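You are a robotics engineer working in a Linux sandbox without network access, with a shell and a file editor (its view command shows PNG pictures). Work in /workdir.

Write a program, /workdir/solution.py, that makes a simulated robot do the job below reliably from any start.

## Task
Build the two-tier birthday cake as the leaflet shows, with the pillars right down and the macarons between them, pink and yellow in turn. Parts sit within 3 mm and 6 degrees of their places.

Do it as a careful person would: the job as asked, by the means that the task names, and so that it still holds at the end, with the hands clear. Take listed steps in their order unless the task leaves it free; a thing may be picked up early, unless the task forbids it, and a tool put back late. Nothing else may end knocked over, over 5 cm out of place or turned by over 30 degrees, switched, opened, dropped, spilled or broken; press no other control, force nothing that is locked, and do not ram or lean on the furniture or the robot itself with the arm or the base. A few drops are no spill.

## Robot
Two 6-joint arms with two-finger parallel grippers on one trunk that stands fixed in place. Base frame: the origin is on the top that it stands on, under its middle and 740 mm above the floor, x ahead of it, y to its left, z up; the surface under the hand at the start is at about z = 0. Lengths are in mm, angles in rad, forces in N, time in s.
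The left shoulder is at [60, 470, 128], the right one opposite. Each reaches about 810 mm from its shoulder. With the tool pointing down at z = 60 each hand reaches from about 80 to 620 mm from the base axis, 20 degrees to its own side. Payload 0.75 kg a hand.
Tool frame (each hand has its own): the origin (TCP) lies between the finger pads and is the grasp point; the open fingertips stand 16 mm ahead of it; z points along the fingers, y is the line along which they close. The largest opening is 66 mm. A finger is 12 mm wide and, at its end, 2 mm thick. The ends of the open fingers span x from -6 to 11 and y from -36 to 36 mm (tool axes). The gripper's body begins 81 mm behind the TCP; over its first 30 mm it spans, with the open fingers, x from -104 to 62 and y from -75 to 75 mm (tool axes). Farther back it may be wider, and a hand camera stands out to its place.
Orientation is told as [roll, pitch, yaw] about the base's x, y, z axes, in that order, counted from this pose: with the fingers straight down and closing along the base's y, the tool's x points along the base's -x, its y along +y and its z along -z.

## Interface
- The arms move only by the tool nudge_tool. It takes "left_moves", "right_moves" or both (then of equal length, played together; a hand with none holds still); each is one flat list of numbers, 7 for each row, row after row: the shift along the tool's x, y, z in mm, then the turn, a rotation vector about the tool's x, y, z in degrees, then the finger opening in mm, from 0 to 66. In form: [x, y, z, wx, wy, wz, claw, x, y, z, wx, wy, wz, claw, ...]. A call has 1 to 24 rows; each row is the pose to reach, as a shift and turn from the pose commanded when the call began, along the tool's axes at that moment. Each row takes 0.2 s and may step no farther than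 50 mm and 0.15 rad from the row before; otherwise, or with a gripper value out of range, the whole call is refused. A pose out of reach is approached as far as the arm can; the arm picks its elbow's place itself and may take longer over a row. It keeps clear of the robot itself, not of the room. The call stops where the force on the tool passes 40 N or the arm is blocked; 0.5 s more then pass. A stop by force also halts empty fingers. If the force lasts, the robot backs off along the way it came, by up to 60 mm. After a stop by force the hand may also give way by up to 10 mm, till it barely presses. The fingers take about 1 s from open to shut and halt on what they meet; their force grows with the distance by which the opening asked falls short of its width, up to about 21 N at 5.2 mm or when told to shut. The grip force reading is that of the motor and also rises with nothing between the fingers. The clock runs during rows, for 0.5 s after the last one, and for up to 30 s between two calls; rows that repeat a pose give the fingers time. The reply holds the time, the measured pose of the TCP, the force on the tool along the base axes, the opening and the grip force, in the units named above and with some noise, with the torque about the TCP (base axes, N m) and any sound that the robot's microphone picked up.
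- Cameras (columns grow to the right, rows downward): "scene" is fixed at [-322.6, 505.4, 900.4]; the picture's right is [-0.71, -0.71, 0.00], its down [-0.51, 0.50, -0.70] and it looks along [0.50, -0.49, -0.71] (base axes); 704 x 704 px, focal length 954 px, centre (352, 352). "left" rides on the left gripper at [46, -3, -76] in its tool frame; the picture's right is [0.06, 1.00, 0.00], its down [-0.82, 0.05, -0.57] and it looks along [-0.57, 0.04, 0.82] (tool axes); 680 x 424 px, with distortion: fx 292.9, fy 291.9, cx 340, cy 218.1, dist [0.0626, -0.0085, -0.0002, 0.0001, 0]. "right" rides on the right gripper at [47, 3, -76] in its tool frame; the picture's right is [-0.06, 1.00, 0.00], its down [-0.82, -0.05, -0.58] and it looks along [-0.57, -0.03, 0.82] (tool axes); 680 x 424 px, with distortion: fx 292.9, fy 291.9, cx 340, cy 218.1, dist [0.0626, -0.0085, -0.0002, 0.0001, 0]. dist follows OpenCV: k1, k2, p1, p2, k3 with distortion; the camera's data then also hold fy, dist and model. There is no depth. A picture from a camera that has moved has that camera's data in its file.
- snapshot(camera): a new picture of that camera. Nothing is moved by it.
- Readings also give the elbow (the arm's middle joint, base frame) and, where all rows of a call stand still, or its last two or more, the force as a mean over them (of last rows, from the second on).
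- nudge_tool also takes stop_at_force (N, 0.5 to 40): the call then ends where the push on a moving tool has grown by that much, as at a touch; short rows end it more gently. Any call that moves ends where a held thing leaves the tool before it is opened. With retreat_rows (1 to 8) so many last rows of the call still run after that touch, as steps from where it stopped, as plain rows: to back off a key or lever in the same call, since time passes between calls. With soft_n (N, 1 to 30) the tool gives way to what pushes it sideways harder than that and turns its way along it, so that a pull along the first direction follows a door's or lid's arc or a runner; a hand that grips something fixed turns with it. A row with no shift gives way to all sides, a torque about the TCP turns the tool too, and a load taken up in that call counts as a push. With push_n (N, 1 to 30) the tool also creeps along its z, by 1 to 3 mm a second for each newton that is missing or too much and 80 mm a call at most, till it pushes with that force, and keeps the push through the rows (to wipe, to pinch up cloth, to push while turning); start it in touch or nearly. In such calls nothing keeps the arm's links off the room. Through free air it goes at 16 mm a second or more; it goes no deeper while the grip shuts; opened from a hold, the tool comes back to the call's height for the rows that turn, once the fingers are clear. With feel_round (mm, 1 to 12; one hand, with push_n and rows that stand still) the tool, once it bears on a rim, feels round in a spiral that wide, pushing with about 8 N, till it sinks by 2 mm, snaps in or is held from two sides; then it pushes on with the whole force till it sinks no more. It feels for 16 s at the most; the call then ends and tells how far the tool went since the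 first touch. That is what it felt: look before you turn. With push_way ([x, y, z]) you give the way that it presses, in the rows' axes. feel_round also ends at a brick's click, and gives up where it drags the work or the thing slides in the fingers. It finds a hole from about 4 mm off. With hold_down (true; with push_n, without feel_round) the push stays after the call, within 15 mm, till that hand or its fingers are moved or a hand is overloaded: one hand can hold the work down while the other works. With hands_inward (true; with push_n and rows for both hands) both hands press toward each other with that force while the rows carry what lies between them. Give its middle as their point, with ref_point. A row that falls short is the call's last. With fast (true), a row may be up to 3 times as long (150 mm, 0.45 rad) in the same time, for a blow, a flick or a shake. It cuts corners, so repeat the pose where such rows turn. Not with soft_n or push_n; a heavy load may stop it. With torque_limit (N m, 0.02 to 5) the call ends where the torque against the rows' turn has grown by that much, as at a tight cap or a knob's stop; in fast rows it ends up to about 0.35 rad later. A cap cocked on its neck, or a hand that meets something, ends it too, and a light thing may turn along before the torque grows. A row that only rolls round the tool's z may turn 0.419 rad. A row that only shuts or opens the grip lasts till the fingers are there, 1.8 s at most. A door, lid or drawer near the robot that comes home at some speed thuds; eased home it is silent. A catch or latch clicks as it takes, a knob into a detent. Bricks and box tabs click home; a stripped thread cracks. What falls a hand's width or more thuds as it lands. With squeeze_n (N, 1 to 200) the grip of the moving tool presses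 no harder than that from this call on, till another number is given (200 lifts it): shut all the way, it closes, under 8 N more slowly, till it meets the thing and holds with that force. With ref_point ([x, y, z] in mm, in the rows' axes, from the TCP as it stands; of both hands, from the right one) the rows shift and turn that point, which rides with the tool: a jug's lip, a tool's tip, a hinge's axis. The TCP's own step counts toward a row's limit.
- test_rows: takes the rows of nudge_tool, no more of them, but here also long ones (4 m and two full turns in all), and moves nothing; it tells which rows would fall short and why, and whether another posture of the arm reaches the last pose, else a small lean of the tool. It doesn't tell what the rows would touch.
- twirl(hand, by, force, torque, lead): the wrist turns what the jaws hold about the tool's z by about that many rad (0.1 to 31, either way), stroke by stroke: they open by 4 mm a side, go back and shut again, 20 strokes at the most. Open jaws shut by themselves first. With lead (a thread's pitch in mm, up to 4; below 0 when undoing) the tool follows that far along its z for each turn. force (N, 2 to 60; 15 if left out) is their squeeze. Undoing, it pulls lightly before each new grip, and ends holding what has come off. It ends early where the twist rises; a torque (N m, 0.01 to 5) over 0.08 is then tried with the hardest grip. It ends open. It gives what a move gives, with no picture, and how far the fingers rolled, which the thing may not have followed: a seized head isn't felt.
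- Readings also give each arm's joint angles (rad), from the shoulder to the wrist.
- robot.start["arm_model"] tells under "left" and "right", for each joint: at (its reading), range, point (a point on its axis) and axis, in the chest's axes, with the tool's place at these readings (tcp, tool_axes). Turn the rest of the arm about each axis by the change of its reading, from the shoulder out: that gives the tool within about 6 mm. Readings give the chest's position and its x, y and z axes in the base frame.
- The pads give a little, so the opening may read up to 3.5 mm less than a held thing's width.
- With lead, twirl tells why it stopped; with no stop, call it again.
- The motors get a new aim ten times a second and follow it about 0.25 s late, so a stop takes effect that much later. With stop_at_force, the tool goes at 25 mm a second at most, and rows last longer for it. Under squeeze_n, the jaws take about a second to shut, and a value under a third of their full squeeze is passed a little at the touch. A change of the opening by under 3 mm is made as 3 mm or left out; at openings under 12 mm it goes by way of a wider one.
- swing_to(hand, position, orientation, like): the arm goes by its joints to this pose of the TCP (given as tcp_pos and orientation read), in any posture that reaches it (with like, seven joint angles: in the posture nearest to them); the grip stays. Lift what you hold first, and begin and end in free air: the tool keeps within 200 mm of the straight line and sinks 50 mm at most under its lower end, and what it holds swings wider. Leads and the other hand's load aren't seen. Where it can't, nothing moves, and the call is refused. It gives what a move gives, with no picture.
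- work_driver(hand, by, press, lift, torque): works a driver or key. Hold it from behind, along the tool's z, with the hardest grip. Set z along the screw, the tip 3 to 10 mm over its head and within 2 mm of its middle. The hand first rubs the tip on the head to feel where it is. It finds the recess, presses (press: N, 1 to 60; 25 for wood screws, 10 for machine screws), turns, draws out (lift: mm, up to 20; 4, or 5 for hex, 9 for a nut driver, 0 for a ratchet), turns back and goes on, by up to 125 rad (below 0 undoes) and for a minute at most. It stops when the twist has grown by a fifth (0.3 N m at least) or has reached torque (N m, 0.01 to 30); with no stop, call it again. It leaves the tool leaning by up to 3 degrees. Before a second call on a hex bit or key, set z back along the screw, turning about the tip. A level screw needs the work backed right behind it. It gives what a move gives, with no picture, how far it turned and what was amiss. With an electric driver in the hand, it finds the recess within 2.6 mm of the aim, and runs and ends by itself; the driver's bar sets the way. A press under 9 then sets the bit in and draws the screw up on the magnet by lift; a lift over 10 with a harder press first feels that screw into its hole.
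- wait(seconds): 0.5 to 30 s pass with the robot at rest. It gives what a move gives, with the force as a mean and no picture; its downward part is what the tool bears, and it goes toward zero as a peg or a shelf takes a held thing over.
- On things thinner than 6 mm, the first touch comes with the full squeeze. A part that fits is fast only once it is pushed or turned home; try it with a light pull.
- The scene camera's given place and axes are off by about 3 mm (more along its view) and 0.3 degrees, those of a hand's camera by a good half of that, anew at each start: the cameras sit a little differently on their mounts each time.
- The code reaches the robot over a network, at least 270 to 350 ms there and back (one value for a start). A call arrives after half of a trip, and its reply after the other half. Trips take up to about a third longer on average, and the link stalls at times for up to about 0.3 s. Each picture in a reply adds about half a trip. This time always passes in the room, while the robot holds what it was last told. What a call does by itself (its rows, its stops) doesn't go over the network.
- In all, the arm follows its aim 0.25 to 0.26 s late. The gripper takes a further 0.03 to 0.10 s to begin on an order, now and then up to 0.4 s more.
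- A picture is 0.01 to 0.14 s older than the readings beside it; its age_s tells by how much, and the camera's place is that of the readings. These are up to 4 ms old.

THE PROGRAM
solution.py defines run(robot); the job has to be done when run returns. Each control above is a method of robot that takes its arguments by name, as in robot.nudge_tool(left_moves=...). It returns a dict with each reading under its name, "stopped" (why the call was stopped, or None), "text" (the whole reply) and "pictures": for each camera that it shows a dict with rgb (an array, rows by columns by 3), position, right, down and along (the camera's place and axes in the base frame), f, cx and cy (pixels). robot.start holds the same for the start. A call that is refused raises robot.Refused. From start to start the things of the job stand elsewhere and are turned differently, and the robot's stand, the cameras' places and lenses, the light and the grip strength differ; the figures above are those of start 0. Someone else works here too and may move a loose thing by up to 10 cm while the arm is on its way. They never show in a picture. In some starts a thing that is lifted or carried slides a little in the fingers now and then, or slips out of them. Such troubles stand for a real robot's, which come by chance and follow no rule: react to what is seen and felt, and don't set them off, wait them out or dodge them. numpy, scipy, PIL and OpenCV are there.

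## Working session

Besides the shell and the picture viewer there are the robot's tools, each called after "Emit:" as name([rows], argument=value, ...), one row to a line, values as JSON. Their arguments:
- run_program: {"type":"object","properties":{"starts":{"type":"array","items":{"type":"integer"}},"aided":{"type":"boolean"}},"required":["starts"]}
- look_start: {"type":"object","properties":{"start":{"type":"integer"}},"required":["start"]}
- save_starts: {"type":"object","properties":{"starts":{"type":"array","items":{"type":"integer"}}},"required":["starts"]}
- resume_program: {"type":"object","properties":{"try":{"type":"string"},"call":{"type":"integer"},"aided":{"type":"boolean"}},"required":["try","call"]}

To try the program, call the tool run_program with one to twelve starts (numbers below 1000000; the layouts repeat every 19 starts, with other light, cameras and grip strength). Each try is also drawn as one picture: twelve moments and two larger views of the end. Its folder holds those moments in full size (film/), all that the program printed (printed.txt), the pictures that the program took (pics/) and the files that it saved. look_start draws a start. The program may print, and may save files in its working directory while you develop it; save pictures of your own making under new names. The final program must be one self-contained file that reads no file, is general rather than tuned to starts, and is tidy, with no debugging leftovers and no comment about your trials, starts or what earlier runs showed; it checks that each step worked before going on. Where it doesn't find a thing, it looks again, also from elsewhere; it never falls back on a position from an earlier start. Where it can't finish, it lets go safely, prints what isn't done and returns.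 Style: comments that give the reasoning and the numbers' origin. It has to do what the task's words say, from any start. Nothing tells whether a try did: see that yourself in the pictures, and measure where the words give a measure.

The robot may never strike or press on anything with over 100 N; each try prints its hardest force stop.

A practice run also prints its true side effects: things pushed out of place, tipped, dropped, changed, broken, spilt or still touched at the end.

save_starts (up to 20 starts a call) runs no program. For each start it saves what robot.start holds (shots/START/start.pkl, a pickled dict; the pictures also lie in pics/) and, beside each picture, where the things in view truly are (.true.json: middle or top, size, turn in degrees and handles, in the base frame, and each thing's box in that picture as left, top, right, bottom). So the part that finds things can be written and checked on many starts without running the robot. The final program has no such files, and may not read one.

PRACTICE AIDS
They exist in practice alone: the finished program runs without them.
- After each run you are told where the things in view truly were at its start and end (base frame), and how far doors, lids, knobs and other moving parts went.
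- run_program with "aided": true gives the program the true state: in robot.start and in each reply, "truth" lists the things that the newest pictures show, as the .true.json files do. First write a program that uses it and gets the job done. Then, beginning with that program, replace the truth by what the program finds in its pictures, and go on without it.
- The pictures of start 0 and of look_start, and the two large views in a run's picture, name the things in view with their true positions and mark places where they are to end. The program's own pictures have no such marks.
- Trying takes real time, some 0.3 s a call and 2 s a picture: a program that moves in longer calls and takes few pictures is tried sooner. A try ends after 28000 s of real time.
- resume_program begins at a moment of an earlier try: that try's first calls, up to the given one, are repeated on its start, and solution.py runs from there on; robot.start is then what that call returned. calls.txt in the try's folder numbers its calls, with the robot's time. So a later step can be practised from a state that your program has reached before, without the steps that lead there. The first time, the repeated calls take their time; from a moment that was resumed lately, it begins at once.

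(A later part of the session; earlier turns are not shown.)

Emit:
run_program(starts=[39,44,45,47,48,50,51,52,54,56], aided=true)

```text
start 39: the program ran to its end; ended at 980 s after 441 calls; force stops 0; side effects: none; picture: runs/033_start39/film.png
truly, at the start (base frame, mm): large blue cake middle [299.0, 59.0, 35.0], turned -92.0 degrees; white cake pillar middle [221.0, 380.0, 59.0], turned -100.0 degrees; white cake pillar middle [213.0, 336.0, 59.0], turned -100.0 degrees; white cake pillar middle [205.0, 291.0, 59.0], turned -100.0 degrees; white cake pillar middle [197.0, 247.0, 59.0], turned -100.0 degrees; pink macaron middle [351.0, -106.0, 11.0], turned -82.0 degrees; yellow macaron middle [178.0, -178.0, 11.0], turned -75.0 degrees; pink macaron middle [144.0, -273.0, 11.0], turned -129.0 degrees; yellow macaron middle [207.0, -266.0, 11.0], turned -84.0 degrees; small white cake middle [356.0, -193.0, 69.0], turned -102.0 degrees; red candle middle [337.0, 411.0, 45.0], turned -69.0 degrees; red candle middle [352.0, 373.0, 45.0], turned -69.0 degrees; red candle middle [380.0, 298.0, 45.0], turned -69.0 degrees; red candle middle [394.0, 261.0, 45.0], turned -69.0 degrees; gold star topper middle [440.0, 256.0, 6.0], turned -166.0 degrees; steel riser ring middle [356.0, -193.0, 25.0], turned -102.0 degrees
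truly, at the end (base frame, mm): large blue cake middle [299.0, 59.0, 35.0], turned -92.0 degrees; white cake pillar middle [337.0, 18.0, 67.0], turned -77.0 degrees; white cake pillar middle [258.0, 21.0, 67.0], turned -62.0 degrees; white cake pillar middle [261.0, 100.0, 67.0], turned -106.0 degrees; pink macaron middle [296.0, -11.0, 81.0], turned 97.0 degrees; yellow macaron middle [228.0, 62.0, 81.0], turned 163.0 degrees; yellow macaron middle [371.0, 56.0, 81.0], turned -129.0 degrees; small white cake middle [300.0, 59.0, 141.0], turned -92.0 degrees; red candle middle [337.0, 411.0, 45.0], turned -69.0 degrees; red candle middle [352.0, 373.0, 45.0], turned -69.0 degrees; red candle middle [380.0, 298.0, 45.0], turned -69.0 degrees; red candle middle [394.0, 261.0, 45.0], turned -69.0 degrees; gold star topper middle [440.0, 256.0, 6.0], turned -166.0 degrees; pillar block middle [208.0, 314.0, 18.0], turned -100.0 degrees; candle block middle [366.0, 336.0, 13.0], turned -69.0 degrees; steel riser ring middle [357.0, -193.0, 25.0], turned -102.0 degrees
Setback: the yellow macaron is not to be seen in the fingers
Setback: the star is not where it was
Setback: the star is not where it was
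Setback: the star is not where it was
Not done: star, candle, candle, candle, candle

start 44: the program ran to its end; ended at 530 s after 225 calls; force stops 0; side effects: none; picture: runs/033_start44/film.png
truly, at the start (base frame, mm): large blue cake middle [364.0, -35.0, 35.0], turned -86.0 degrees; white cake pillar middle [331.0, 317.0, 59.0], turned -101.0 degrees; white cake pillar middle [323.0, 272.0, 59.0], turned -101.0 degrees; white cake pillar middle [314.0, 228.0, 59.0], turned -101.0 degrees; white cake pillar middle [306.0, 184.0, 59.0], turned -101.0 degrees; pink macaron middle [164.0, -135.0, 11.0], turned -165.0 degrees; yellow macaron middle [301.0, -239.0, 11.0], turned -99.0 degrees; pink macaron middle [303.0, -451.0, 11.0], turned -94.0 degrees; yellow macaron middle [172.0, -341.0, 11.0], turned -64.0 degrees; small white cake middle [384.0, -292.0, 69.0], turned -96.0 degrees; red candle middle [432.0, 297.0, 45.0], turned -82.0 degrees; red candle middle [438.0, 257.0, 45.0], turned -82.0 degrees; red candle middle [450.0, 178.0, 45.0], turned -82.0 degrees; red candle middle [455.0, 139.0, 45.0], turned -82.0 degrees; gold star topper middle [230.0, 171.0, 6.0], turned -5.0 degrees; pillar block middle [318.0, 250.0, 18.0], turned -101.0 degrees
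truly, at the end (base frame, mm): large blue cake middle [364.0, -35.0, 35.0], turned -86.0 degrees; white cake pillar middle [406.0, -72.0, 67.0], turned -88.0 degrees; white cake pillar middle [322.0, 273.0, 59.0], turned -100.0 degrees; white cake pillar middle [314.0, 228.0, 59.0], turned -100.0 degrees; white cake pillar middle [327.0, -77.0, 67.0], turned 109.0 degrees; pink macaron middle [164.0, -135.0, 11.0], turned -165.0 degrees; yellow macaron middle [301.0, -239.0, 11.0], turned -99.0 degrees; pink macaron middle [303.0, -451.0, 11.0], turned -94.0 degrees; small white cake middle [384.0, -292.0, 69.0], turned -96.0 degrees; red candle middle [432.0, 297.0, 45.0], turned -82.0 degrees; red candle middle [438.0, 257.0, 45.0], turned -82.0 degrees; red candle middle [450.0, 178.0, 45.0], turned -82.0 degrees; red candle middle [455.0, 139.0, 45.0], turned -82.0 degrees; gold star topper middle [230.0, 171.0, 6.0], turned -5.0 degrees; pillar block middle [318.0, 251.0, 18.0], turned -100.0 degrees; steel riser ring middle [384.0, -292.0, 25.0], turned -96.0 degrees
Setback: the pillar is not where it was
Setback: the pillar is not where it was
Setback: the pillar is not where it was
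Setback: the pillar is not where it was
Not done: pillar, pillar, pink macaron, yellow macaron, yellow macaron, pink macaron, top tier, star, candle, candle, candle, candle

start 45: the program ran to its end; ended at 545 s after 242 calls; force stops 0; side effects: none; picture: runs/033_start45/film.png
truly, at the start (base frame, mm): large blue cake middle [243.0, 63.0, 35.0], turned -94.0 degrees; white cake pillar middle [194.0, 322.0, 59.0], turned -74.0 degrees; white cake pillar middle [206.0, 278.0, 59.0], turned -74.0 degrees; white cake pillar middle [218.0, 235.0, 59.0], turned -74.0 degrees; pink macaron middle [146.0, -119.0, 11.0], turned -65.0 degrees; yellow macaron middle [210.0, -155.0, 11.0], turned -82.0 degrees; pink macaron middle [260.0, -353.0, 11.0], turned -49.0 degrees; yellow macaron middle [146.0, -215.0, 11.0], turned -157.0 degrees; small white cake middle [329.0, -174.0, 69.0], turned -70.0 degrees; red candle middle [337.0, 417.0, 45.0], turned -95.0 degrees; red candle middle [334.0, 377.0, 45.0], turned -95.0 degrees; red candle middle [327.0, 297.0, 45.0], turned -95.0 degrees; red candle middle [323.0, 257.0, 45.0], turned -95.0 degrees; gold star topper middle [429.0, 378.0, 6.0], turned -177.0 degrees; steel riser ring middle [329.0, -174.0, 25.0], turned -70.0 degrees; pillar block middle [200.0, 300.0, 18.0], turned -74.0 degrees
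truly, at the end (base frame, mm): large blue cake middle [243.0, 63.0, 35.0], turned -94.0 degrees; white cake pillar middle [201.0, 26.0, 67.0], turned -34.0 degrees; white cake pillar middle [285.0, 99.0, 67.0], turned -19.0 degrees; white cake pillar middle [205.0, 278.0, 59.0], turned -74.0 degrees; white cake pillar middle [280.0, 20.0, 67.0], turned 146.0 degrees; pink macaron middle [146.0, -119.0, 11.0], turned -65.0 degrees; yellow macaron middle [210.0, -155.0, 11.0], turned -82.0 degrees; pink macaron middle [260.0, -353.0, 11.0], turned -49.0 degrees; yellow macaron middle [146.0, -215.0, 11.0], turned -157.0 degrees; small white cake middle [329.0, -174.0, 69.0], turned -70.0 degrees; red candle middle [337.0, 417.0, 45.0], turned -95.0 degrees; red candle middle [334.0, 377.0, 45.0], turned -95.0 degrees; red candle middle [327.0, 297.0, 45.0], turned -95.0 degrees; red candle middle [323.0, 257.0, 45.0], turned -95.0 degrees; gold star topper middle [429.0, 378.0, 6.0], turned -177.0 degrees; candle block middle [330.0, 337.0, 13.0], turned -95.0 degrees
Setback: the pillar is not where it was
Setback: the pillar is not where it was
Setback: the pillar is not where it was
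Setback: the pillar is not where it was
Not done: pillar, pink macaron, yellow macaron, yellow macaron, pink macaron, top tier, star, candle, candle, candle, candle

start 47: the program ran to its end; ended at 960 s after 515 calls; force stops 0; side effects: none; picture: runs/033_start47/film.png
truly, at the start (base frame, mm): large blue cake middle [350.0, 57.0, 35.0], turned -88.0 degrees; white cake pillar middle [203.0, 370.0, 59.0], turned -80.0 degrees; white cake pillar middle [211.0, 326.0, 59.0], turned -80.0 degrees; white cake pillar middle [219.0, 282.0, 59.0], turned -80.0 degrees; white cake pillar middle [227.0, 238.0, 59.0], turned -80.0 degrees; pink macaron middle [169.0, -30.0, 11.0], turned 86.0 degrees; yellow macaron middle [221.0, -125.0, 11.0], turned -88.0 degrees; pink macaron middle [208.0, -304.0, 11.0], turned -112.0 degrees; yellow macaron middle [346.0, -294.0, 11.0], turned -81.0 degrees; small white cake middle [387.0, -197.0, 69.0], turned -127.0 degrees; red candle middle [358.0, 431.0, 45.0], turned -92.0 degrees; red candle middle [357.0, 391.0, 45.0], turned -92.0 degrees; red candle middle [355.0, 311.0, 45.0], turned -92.0 degrees; red candle middle [353.0, 271.0, 45.0], turned -92.0 degrees; gold star topper middle [475.0, 270.0, 6.0], turned 174.0 degrees; steel riser ring middle [387.0, -197.0, 25.0], turned -127.0 degrees
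truly, at the end (base frame, mm): large blue cake middle [350.0, 57.0, 35.0], turned -88.0 degrees; white cake pillar middle [391.0, 19.0, 67.0], turned -73.0 degrees; white cake pillar middle [311.0, 16.0, 67.0], turned -102.0 degrees; white cake pillar middle [309.0, 95.0, 67.0], turned -72.0 degrees; pink macaron middle [347.0, 129.0, 81.0], turned -18.0 degrees; yellow macaron middle [279.0, 54.0, 81.0], turned -118.0 degrees; pink macaron middle [352.0, -15.0, 81.0], turned -21.0 degrees; small white cake middle [350.0, 56.0, 141.0], turned -88.0 degrees; red candle middle [379.0, 57.0, 184.0], turned -73.0 degrees; red candle middle [320.0, 55.0, 185.0], turned 51.0 degrees; red candle middle [350.0, 27.0, 185.0], turned 62.0 degrees; red candle middle [348.0, 86.0, 184.0], turned -12.0 degrees; gold star topper middle [349.0, 56.0, 202.0], turned 93.0 degrees; pillar block middle [212.0, 303.0, 18.0], turned -79.0 degrees; candle block middle [356.0, 351.0, 13.0], turned -92.0 degrees; steel riser ring middle [383.0, -195.0, 25.0], turned -127.0 degrees
The cake is built.

start 48: the program ran to its end; ended at 961 s after 528 calls; force stops 0; side effects: none; picture: runs/033_start48/film.png
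truly, at the start (base frame, mm): large blue cake middle [319.0, -41.0, 35.0], turned -180.0 degrees; white cake pillar middle [201.0, 270.0, 59.0], turned -70.0 degrees; white cake pillar middle [217.0, 228.0, 59.0], turned -70.0 degrees; white cake pillar middle [232.0, 186.0, 59.0], turned -70.0 degrees; white cake pillar middle [248.0, 144.0, 59.0], turned -70.0 degrees; pink macaron middle [149.0, -114.0, 11.0], turned -73.0 degrees; yellow macaron middle [145.0, -225.0, 11.0], turned -83.0 degrees; yellow macaron middle [381.0, -389.0, 11.0], turned -56.0 degrees; small white cake middle [373.0, -278.0, 69.0], turned -98.0 degrees; red candle middle [429.0, 298.0, 45.0], turned -119.0 degrees; red candle middle [410.0, 263.0, 45.0], turned -119.0 degrees; red candle middle [371.0, 193.0, 45.0], turned -119.0 degrees; red candle middle [351.0, 158.0, 45.0], turned -119.0 degrees; gold star topper middle [312.0, 287.0, 6.0], turned -124.0 degrees; steel riser ring middle [373.0, -278.0, 25.0], turned -98.0 degrees; candle block middle [390.0, 228.0, 13.0], turned -119.0 degrees
truly, at the end (base frame, mm): large blue cake middle [319.0, -40.0, 35.0], turned -180.0 degrees; white cake pillar middle [359.0, -80.0, 67.0], turned -29.0 degrees; white cake pillar middle [280.0, -80.0, 67.0], turned -46.0 degrees; yellow macaron middle [247.0, -40.0, 81.0], turned -68.0 degrees; pink macaron middle [320.0, -113.0, 81.0], turned 22.0 degrees; small white cake middle [319.0, -41.0, 141.0], turned -90.0 degrees; red candle middle [349.0, -40.0, 186.0], turned -105.0 degrees; red candle middle [289.0, -41.0, 186.0], turned 31.0 degrees; red candle middle [319.0, -10.0, 186.0], turned -45.0 degrees; red candle middle [319.0, -70.0, 186.0], turned -60.0 degrees; gold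 star topper middle [319.0, -41.0, 204.0], turned 91.0 degrees; steel riser ring middle [373.0, -278.0, 25.0], turned -98.0 degrees; pillar block middle [224.0, 207.0, 18.0], turned -70.0 degrees; candle block middle [390.0, 227.0, 13.0], turned -119.0 degrees
The cake is built.

start 50: the program ran to its end; ended at 1070 s after 551 calls; force stops 0; side effects: none; picture: runs/033_start50/film.png
truly, at the start (base frame, mm): large blue cake middle [316.0, -49.0, 35.0], turned -91.0 degrees; white cake pillar middle [148.0, 204.0, 59.0], turned -108.0 degrees; white cake pillar middle [135.0, 161.0, 59.0], turned -108.0 degrees; white cake pillar middle [121.0, 118.0, 59.0], turned -108.0 degrees; white cake pillar middle [107.0, 75.0, 59.0], turned -108.0 degrees; pink macaron middle [190.0, -224.0, 11.0], turned -85.0 degrees; yellow macaron middle [226.0, -297.0, 11.0], turned -102.0 degrees; pink macaron middle [296.0, -384.0, 11.0], turned -87.0 degrees; yellow macaron middle [120.0, -315.0, 11.0], turned -73.0 degrees; small white cake middle [390.0, -312.0, 69.0], turned -89.0 degrees; red candle middle [265.0, 276.0, 45.0], turned -90.0 degrees; red candle middle [265.0, 236.0, 45.0], turned -90.0 degrees; red candle middle [264.0, 156.0, 45.0], turned -90.0 degrees; red candle middle [264.0, 116.0, 45.0], turned -90.0 degrees; gold star topper middle [388.0, 296.0, 6.0], turned 58.0 degrees; steel riser ring middle [390.0, -312.0, 25.0], turned -89.0 degrees
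truly, at the end (base frame, mm): large blue cake middle [316.0, -49.0, 35.0], turned -91.0 degrees; white cake pillar middle [275.0, -87.0, 67.0], turned -61.0 degrees; yellow macaron middle [388.0, -49.0, 81.0], turned -57.0 degrees; pink macaron middle [315.0, -120.0, 81.0], turned -103.0 degrees; yellow macaron middle [242.0, -48.0, 81.0], turned 136.0 degrees; small white cake middle [315.0, -48.0, 141.0], turned -91.0 degrees; red candle middle [345.0, -49.0, 186.0], turned -46.0 degrees; red candle middle [286.0, -48.0, 186.0], turned 74.0 degrees; red candle middle [316.0, -18.0, 186.0], turned 0.0 degrees; red candle middle [315.0, -78.0, 186.0], turned -31.0 degrees; gold star topper middle [316.0, -49.0, 203.0], turned 90.0 degrees; steel riser ring middle [390.0, -315.0, 25.0], turned -89.0 degrees; candle block middle [264.0, 196.0, 13.0], turned -90.0 degrees; pillar block middle [127.0, 140.0, 18.0], turned -107.0 degrees; side plate middle [590.0, 480.0, 10.0], turned -90.0 degrees
Setback: the pink macaron is not to be seen in the fingers
The cake is built.

start 51: the program ran to its end; ended at 899 s after 464 calls; force stops 0; side effects: none; picture: runs/033_start51/film.png
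truly, at the start (base frame, mm): large blue cake middle [318.0, -31.0, 35.0], turned -88.0 degrees; white cake pillar middle [307.0, 279.0, 59.0], turned -91.0 degrees; white cake pillar middle [306.0, 234.0, 59.0], turned -91.0 degrees; white cake pillar middle [306.0, 189.0, 59.0], turned -91.0 degrees; white cake pillar middle [306.0, 144.0, 59.0], turned -91.0 degrees; pink macaron middle [150.0, -185.0, 11.0], turned 150.0 degrees; yellow macaron middle [265.0, -229.0, 11.0], turned -77.0 degrees; yellow macaron middle [170.0, -331.0, 11.0], turned -119.0 degrees; small white cake middle [381.0, -314.0, 69.0], turned -97.0 degrees; red candle middle [495.0, 287.0, 45.0], turned -107.0 degrees; red candle middle [483.0, 249.0, 45.0], turned -107.0 degrees; red candle middle [459.0, 173.0, 45.0], turned -107.0 degrees; red candle middle [448.0, 134.0, 45.0], turned -107.0 degrees; gold star topper middle [127.0, 231.0, 6.0], turned 136.0 degrees; pillar block middle [306.0, 211.0, 18.0], turned -91.0 degrees; candle block middle [471.0, 211.0, 13.0], turned -107.0 degrees
truly, at the end (base frame, mm): large blue cake middle [318.0, -31.0, 35.0], turned -88.0 degrees; white cake pillar middle [359.0, -70.0, 67.0], turned -72.0 degrees; white cake pillar middle [280.0, -72.0, 67.0], turned -73.0 degrees; white cake pillar middle [356.0, 10.0, 67.0], turned -54.0 degrees; white cake pillar middle [277.0, 7.0, 67.0], turned -119.0 degrees; pink macaron middle [316.0, 39.0, 81.0], turned 142.0 degrees; yellow macaron middle [247.0, -34.0, 81.0], turned -77.0 degrees; pink macaron middle [321.0, -104.0, 81.0], turned 106.0 degrees; yellow macaron middle [389.0, -30.0, 81.0], turned 106.0 degrees; small white cake middle [382.0, -312.0, 69.0], turned -96.0 degrees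; red candle middle [495.0, 287.0, 45.0], turned -107.0 degrees; red candle middle [483.0, 249.0, 45.0], turned -107.0 degrees; red candle middle [459.0, 173.0, 45.0], turned -107.0 degrees; red candle middle [448.0, 134.0, 45.0], turned -107.0 degrees; gold star topper middle [127.0, 231.0, 6.0], turned 136.0 degrees; steel riser ring middle [380.0, -315.0, 25.0], turned -97.0 degrees
Setback: the fingers do not get around the pink macaron
Setback: the fingers do not get around the pink macaron
Setback: the fingers do not get around the pink macaron
Setback: the top tier hung too far down
Not done: top tier, star, candle, candle, candle, candle

start 52: the program ran to its end; ended at 997 s after 494 calls; force stops 0; side effects: none; picture: runs/033_start52/film.png
truly, at the start (base frame, mm): large blue cake middle [203.0, -37.0, 35.0], turned -95.0 degrees; white cake pillar middle [157.0, 299.0, 59.0], turned -115.0 degrees; white cake pillar middle [138.0, 258.0, 59.0], turned -115.0 degrees; white cake pillar middle [119.0, 217.0, 59.0], turned -115.0 degrees; white cake pillar middle [100.0, 176.0, 59.0], turned -115.0 degrees; pink macaron middle [-1.0, -113.0, 11.0], turned 38.0 degrees; yellow macaron middle [219.0, -240.0, 11.0], turned -93.0 degrees; pink macaron middle [139.0, -298.0, 11.0], turned -95.0 degrees; yellow macaron middle [62.0, -284.0, 11.0], turned 136.0 degrees; small white cake middle [253.0, -330.0, 69.0], turned -114.0 degrees; red candle middle [255.0, 308.0, 45.0], turned -81.0 degrees; red candle middle [261.0, 269.0, 45.0], turned -75.0 degrees; red candle middle [274.0, 189.0, 45.0], turned -81.0 degrees; red candle middle [280.0, 150.0, 45.0], turned -81.0 degrees; gold star topper middle [342.0, 265.0, 6.0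], turned -38.0 degrees; cake leaflet middle [479.0, 13.0, 133.0], turned -98.0 degrees
truly, at the end (base frame, mm): large blue cake middle [203.0, -37.0, 35.0], turned -95.0 degrees; white cake pillar middle [160.0, -73.0, 67.0], turned 100.0 degrees; white cake pillar middle [239.0, -80.0, 67.0], turned 99.0 degrees; yellow macaron middle [133.0, -31.0, 81.0], turned -39.0 degrees; pink macaron middle [197.0, -109.0, 81.0], turned -105.0 degrees; yellow macaron middle [273.0, -45.0, 81.0], turned -49.0 degrees; small white cake middle [203.0, -36.0, 141.0], turned -95.0 degrees; red candle middle [205.0, -6.0, 186.0], turned 69.0 degrees; red candle middle [233.0, -39.0, 186.0], turned -35.0 degrees; red candle middle [173.0, -33.0, 186.0], turned 144.0 degrees; red candle middle [199.0, -66.0, 186.0], turned -111.0 degrees; gold star topper middle [203.0, -37.0, 203.0], turned 83.0 degrees; steel riser ring middle [254.0, -332.0, 25.0], turned -113.0 degrees; candle block middle [268.0, 227.0, 13.0], turned -81.0 degrees; pillar block middle [129.0, 237.0, 18.0], turned -115.0 degrees; side plate middle [490.0, 480.0, 10.0], turned -90.0 degrees
The cake is built.

start 54: the program ran to its end; ended at 993 s after 512 calls; force stops 0; side effects: none; picture: runs/033_start54/film.png
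truly, at the start (base frame, mm): large blue cake middle [239.0, -4.0, 35.0], turned -99.0 degrees; white cake pillar middle [165.0, 316.0, 59.0], turned -63.0 degrees; white cake pillar middle [185.0, 276.0, 59.0], turned -63.0 degrees; white cake pillar middle [206.0, 236.0, 59.0], turned -63.0 degrees; white cake pillar middle [226.0, 196.0, 59.0], turned -63.0 degrees; pink macaron middle [47.0, -162.0, 11.0], turned 37.0 degrees; yellow macaron middle [119.0, -219.0, 11.0], turned -90.0 degrees; pink macaron middle [192.0, -400.0, 11.0], turned -67.0 degrees; yellow macaron middle [183.0, -193.0, 11.0], turned -2.0 degrees; small white cake middle [267.0, -289.0, 69.0], turned -109.0 degrees; red candle middle [300.0, 340.0, 45.0], turned -90.0 degrees; red candle middle [300.0, 300.0, 45.0], turned -90.0 degrees; red candle middle [300.0, 220.0, 45.0], turned -90.0 degrees; red candle middle [300.0, 180.0, 45.0], turned -90.0 degrees; gold star topper middle [367.0, 378.0, 6.0], turned 21.0 degrees; steel riser ring middle [267.0, -289.0, 25.0], turned -109.0 degrees
truly, at the end (base frame, mm): large blue cake middle [239.0, -4.0, 35.0], turned -99.0 degrees; white cake pillar middle [273.0, -49.0, 67.0], turned -39.0 degrees; white cake pillar middle [194.0, -37.0, 67.0], turned -24.0 degrees; yellow macaron middle [168.0, 7.0, 81.0], turned 127.0 degrees; pink macaron middle [229.0, -75.0, 81.0], turned 75.0 degrees; yellow macaron middle [310.0, -14.0, 81.0], turned 155.0 degrees; small white cake middle [239.0, -5.0, 141.0], turned -98.0 degrees; red candle middle [269.0, -9.0, 186.0], turned -69.0 degrees; red candle middle [235.0, -35.0, 186.0], turned 67.0 degrees; red candle middle [244.0, 25.0, 186.0], turned -36.0 degrees; red candle middle [210.0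, 0.0, 186.0], turned 127.0 degrees; gold star topper middle [240.0, -4.0, 204.0], turned 84.0 degrees; steel riser ring middle [268.0, -291.0, 25.0], turned -109.0 degrees; candle block middle [300.0, 261.0, 13.0], turned -90.0 degrees; pillar block middle [195.0, 257.0, 18.0], turned -63.0 degrees; lid middle [590.0, -550.0, 93.0], turned -102.0 degrees
Setback: the pillar is not where it was
The cake is built.

start 56: the program ran to its end; ended at 1076 s after 545 calls; force stops 0; side effects: none; picture: runs/033_start56/film.png
truly, at the start (base frame, mm): large blue cake middle [189.0, -10.0, 35.0], turned -85.0 degrees; white cake pillar middle [229.0, 348.0, 59.0], turned -95.0 degrees; white cake pillar middle [225.0, 304.0, 59.0], turned -95.0 degrees; white cake pillar middle [221.0, 259.0, 59.0], turned -95.0 degrees; white cake pillar middle [217.0, 214.0, 59.0], turned -95.0 degrees; pink macaron middle [140.0, -175.0, 11.0], turned -99.0 degrees; yellow macaron middle [59.0, -191.0, 11.0], turned -79.0 degrees; pink macaron middle [238.0, -381.0, 11.0], turned -60.0 degrees; yellow macaron middle [134.0, -245.0, 11.0], turned -97.0 degrees; small white cake middle [257.0, -250.0, 69.0], turned -93.0 degrees; red candle middle [310.0, 356.0, 45.0], turned -90.0 degrees; red candle middle [310.0, 316.0, 45.0], turned -90.0 degrees; red candle middle [310.0, 236.0, 45.0], turned -90.0 degrees; red candle middle [310.0, 196.0, 45.0], turned -90.0 degrees; gold star topper middle [94.0, 310.0, 6.0], turned -118.0 degrees; steel riser ring middle [257.0, -250.0, 25.0], turned -93.0 degrees
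truly, at the end (base frame, mm): large blue cake middle [189.0, -10.0, 35.0], turned -85.0 degrees; white cake pillar middle [232.0, -45.0, 67.0], turned -100.0 degrees; white cake pillar middle [153.0, -53.0, 67.0], turned -129.0 degrees; white cake pillar middle [146.0, 26.0, 67.0], turned -40.0 degrees; pink macaron middle [196.0, -82.0, 81.0], turned -139.0 degrees; yellow macaron middle [118.0, -15.0, 81.0], turned -73.0 degrees; yellow macaron middle [260.0, -3.0, 81.0], turned -17.0 degrees; small white cake middle [189.0, -11.0, 141.0], turned -85.0 degrees; red candle middle [186.0, 19.0, 186.0], turned 6.0 degrees; red candle middle [192.0, -41.0, 186.0], turned 171.0 degrees; red candle middle [159.0, -13.0, 186.0], turned 140.0 degrees; red candle middle [219.0, -8.0, 186.0], turned 19.0 degrees; gold star topper middle [190.0, -11.0, 204.0], turned 93.0 degrees; pillar block middle [222.0, 281.0, 18.0], turned -95.0 degrees; steel riser ring middle [258.0, -252.0, 25.0], turned -92.0 degrees; candle block middle [310.0, 276.0, 13.0], turned -90.0 degrees
The cake is built.
```

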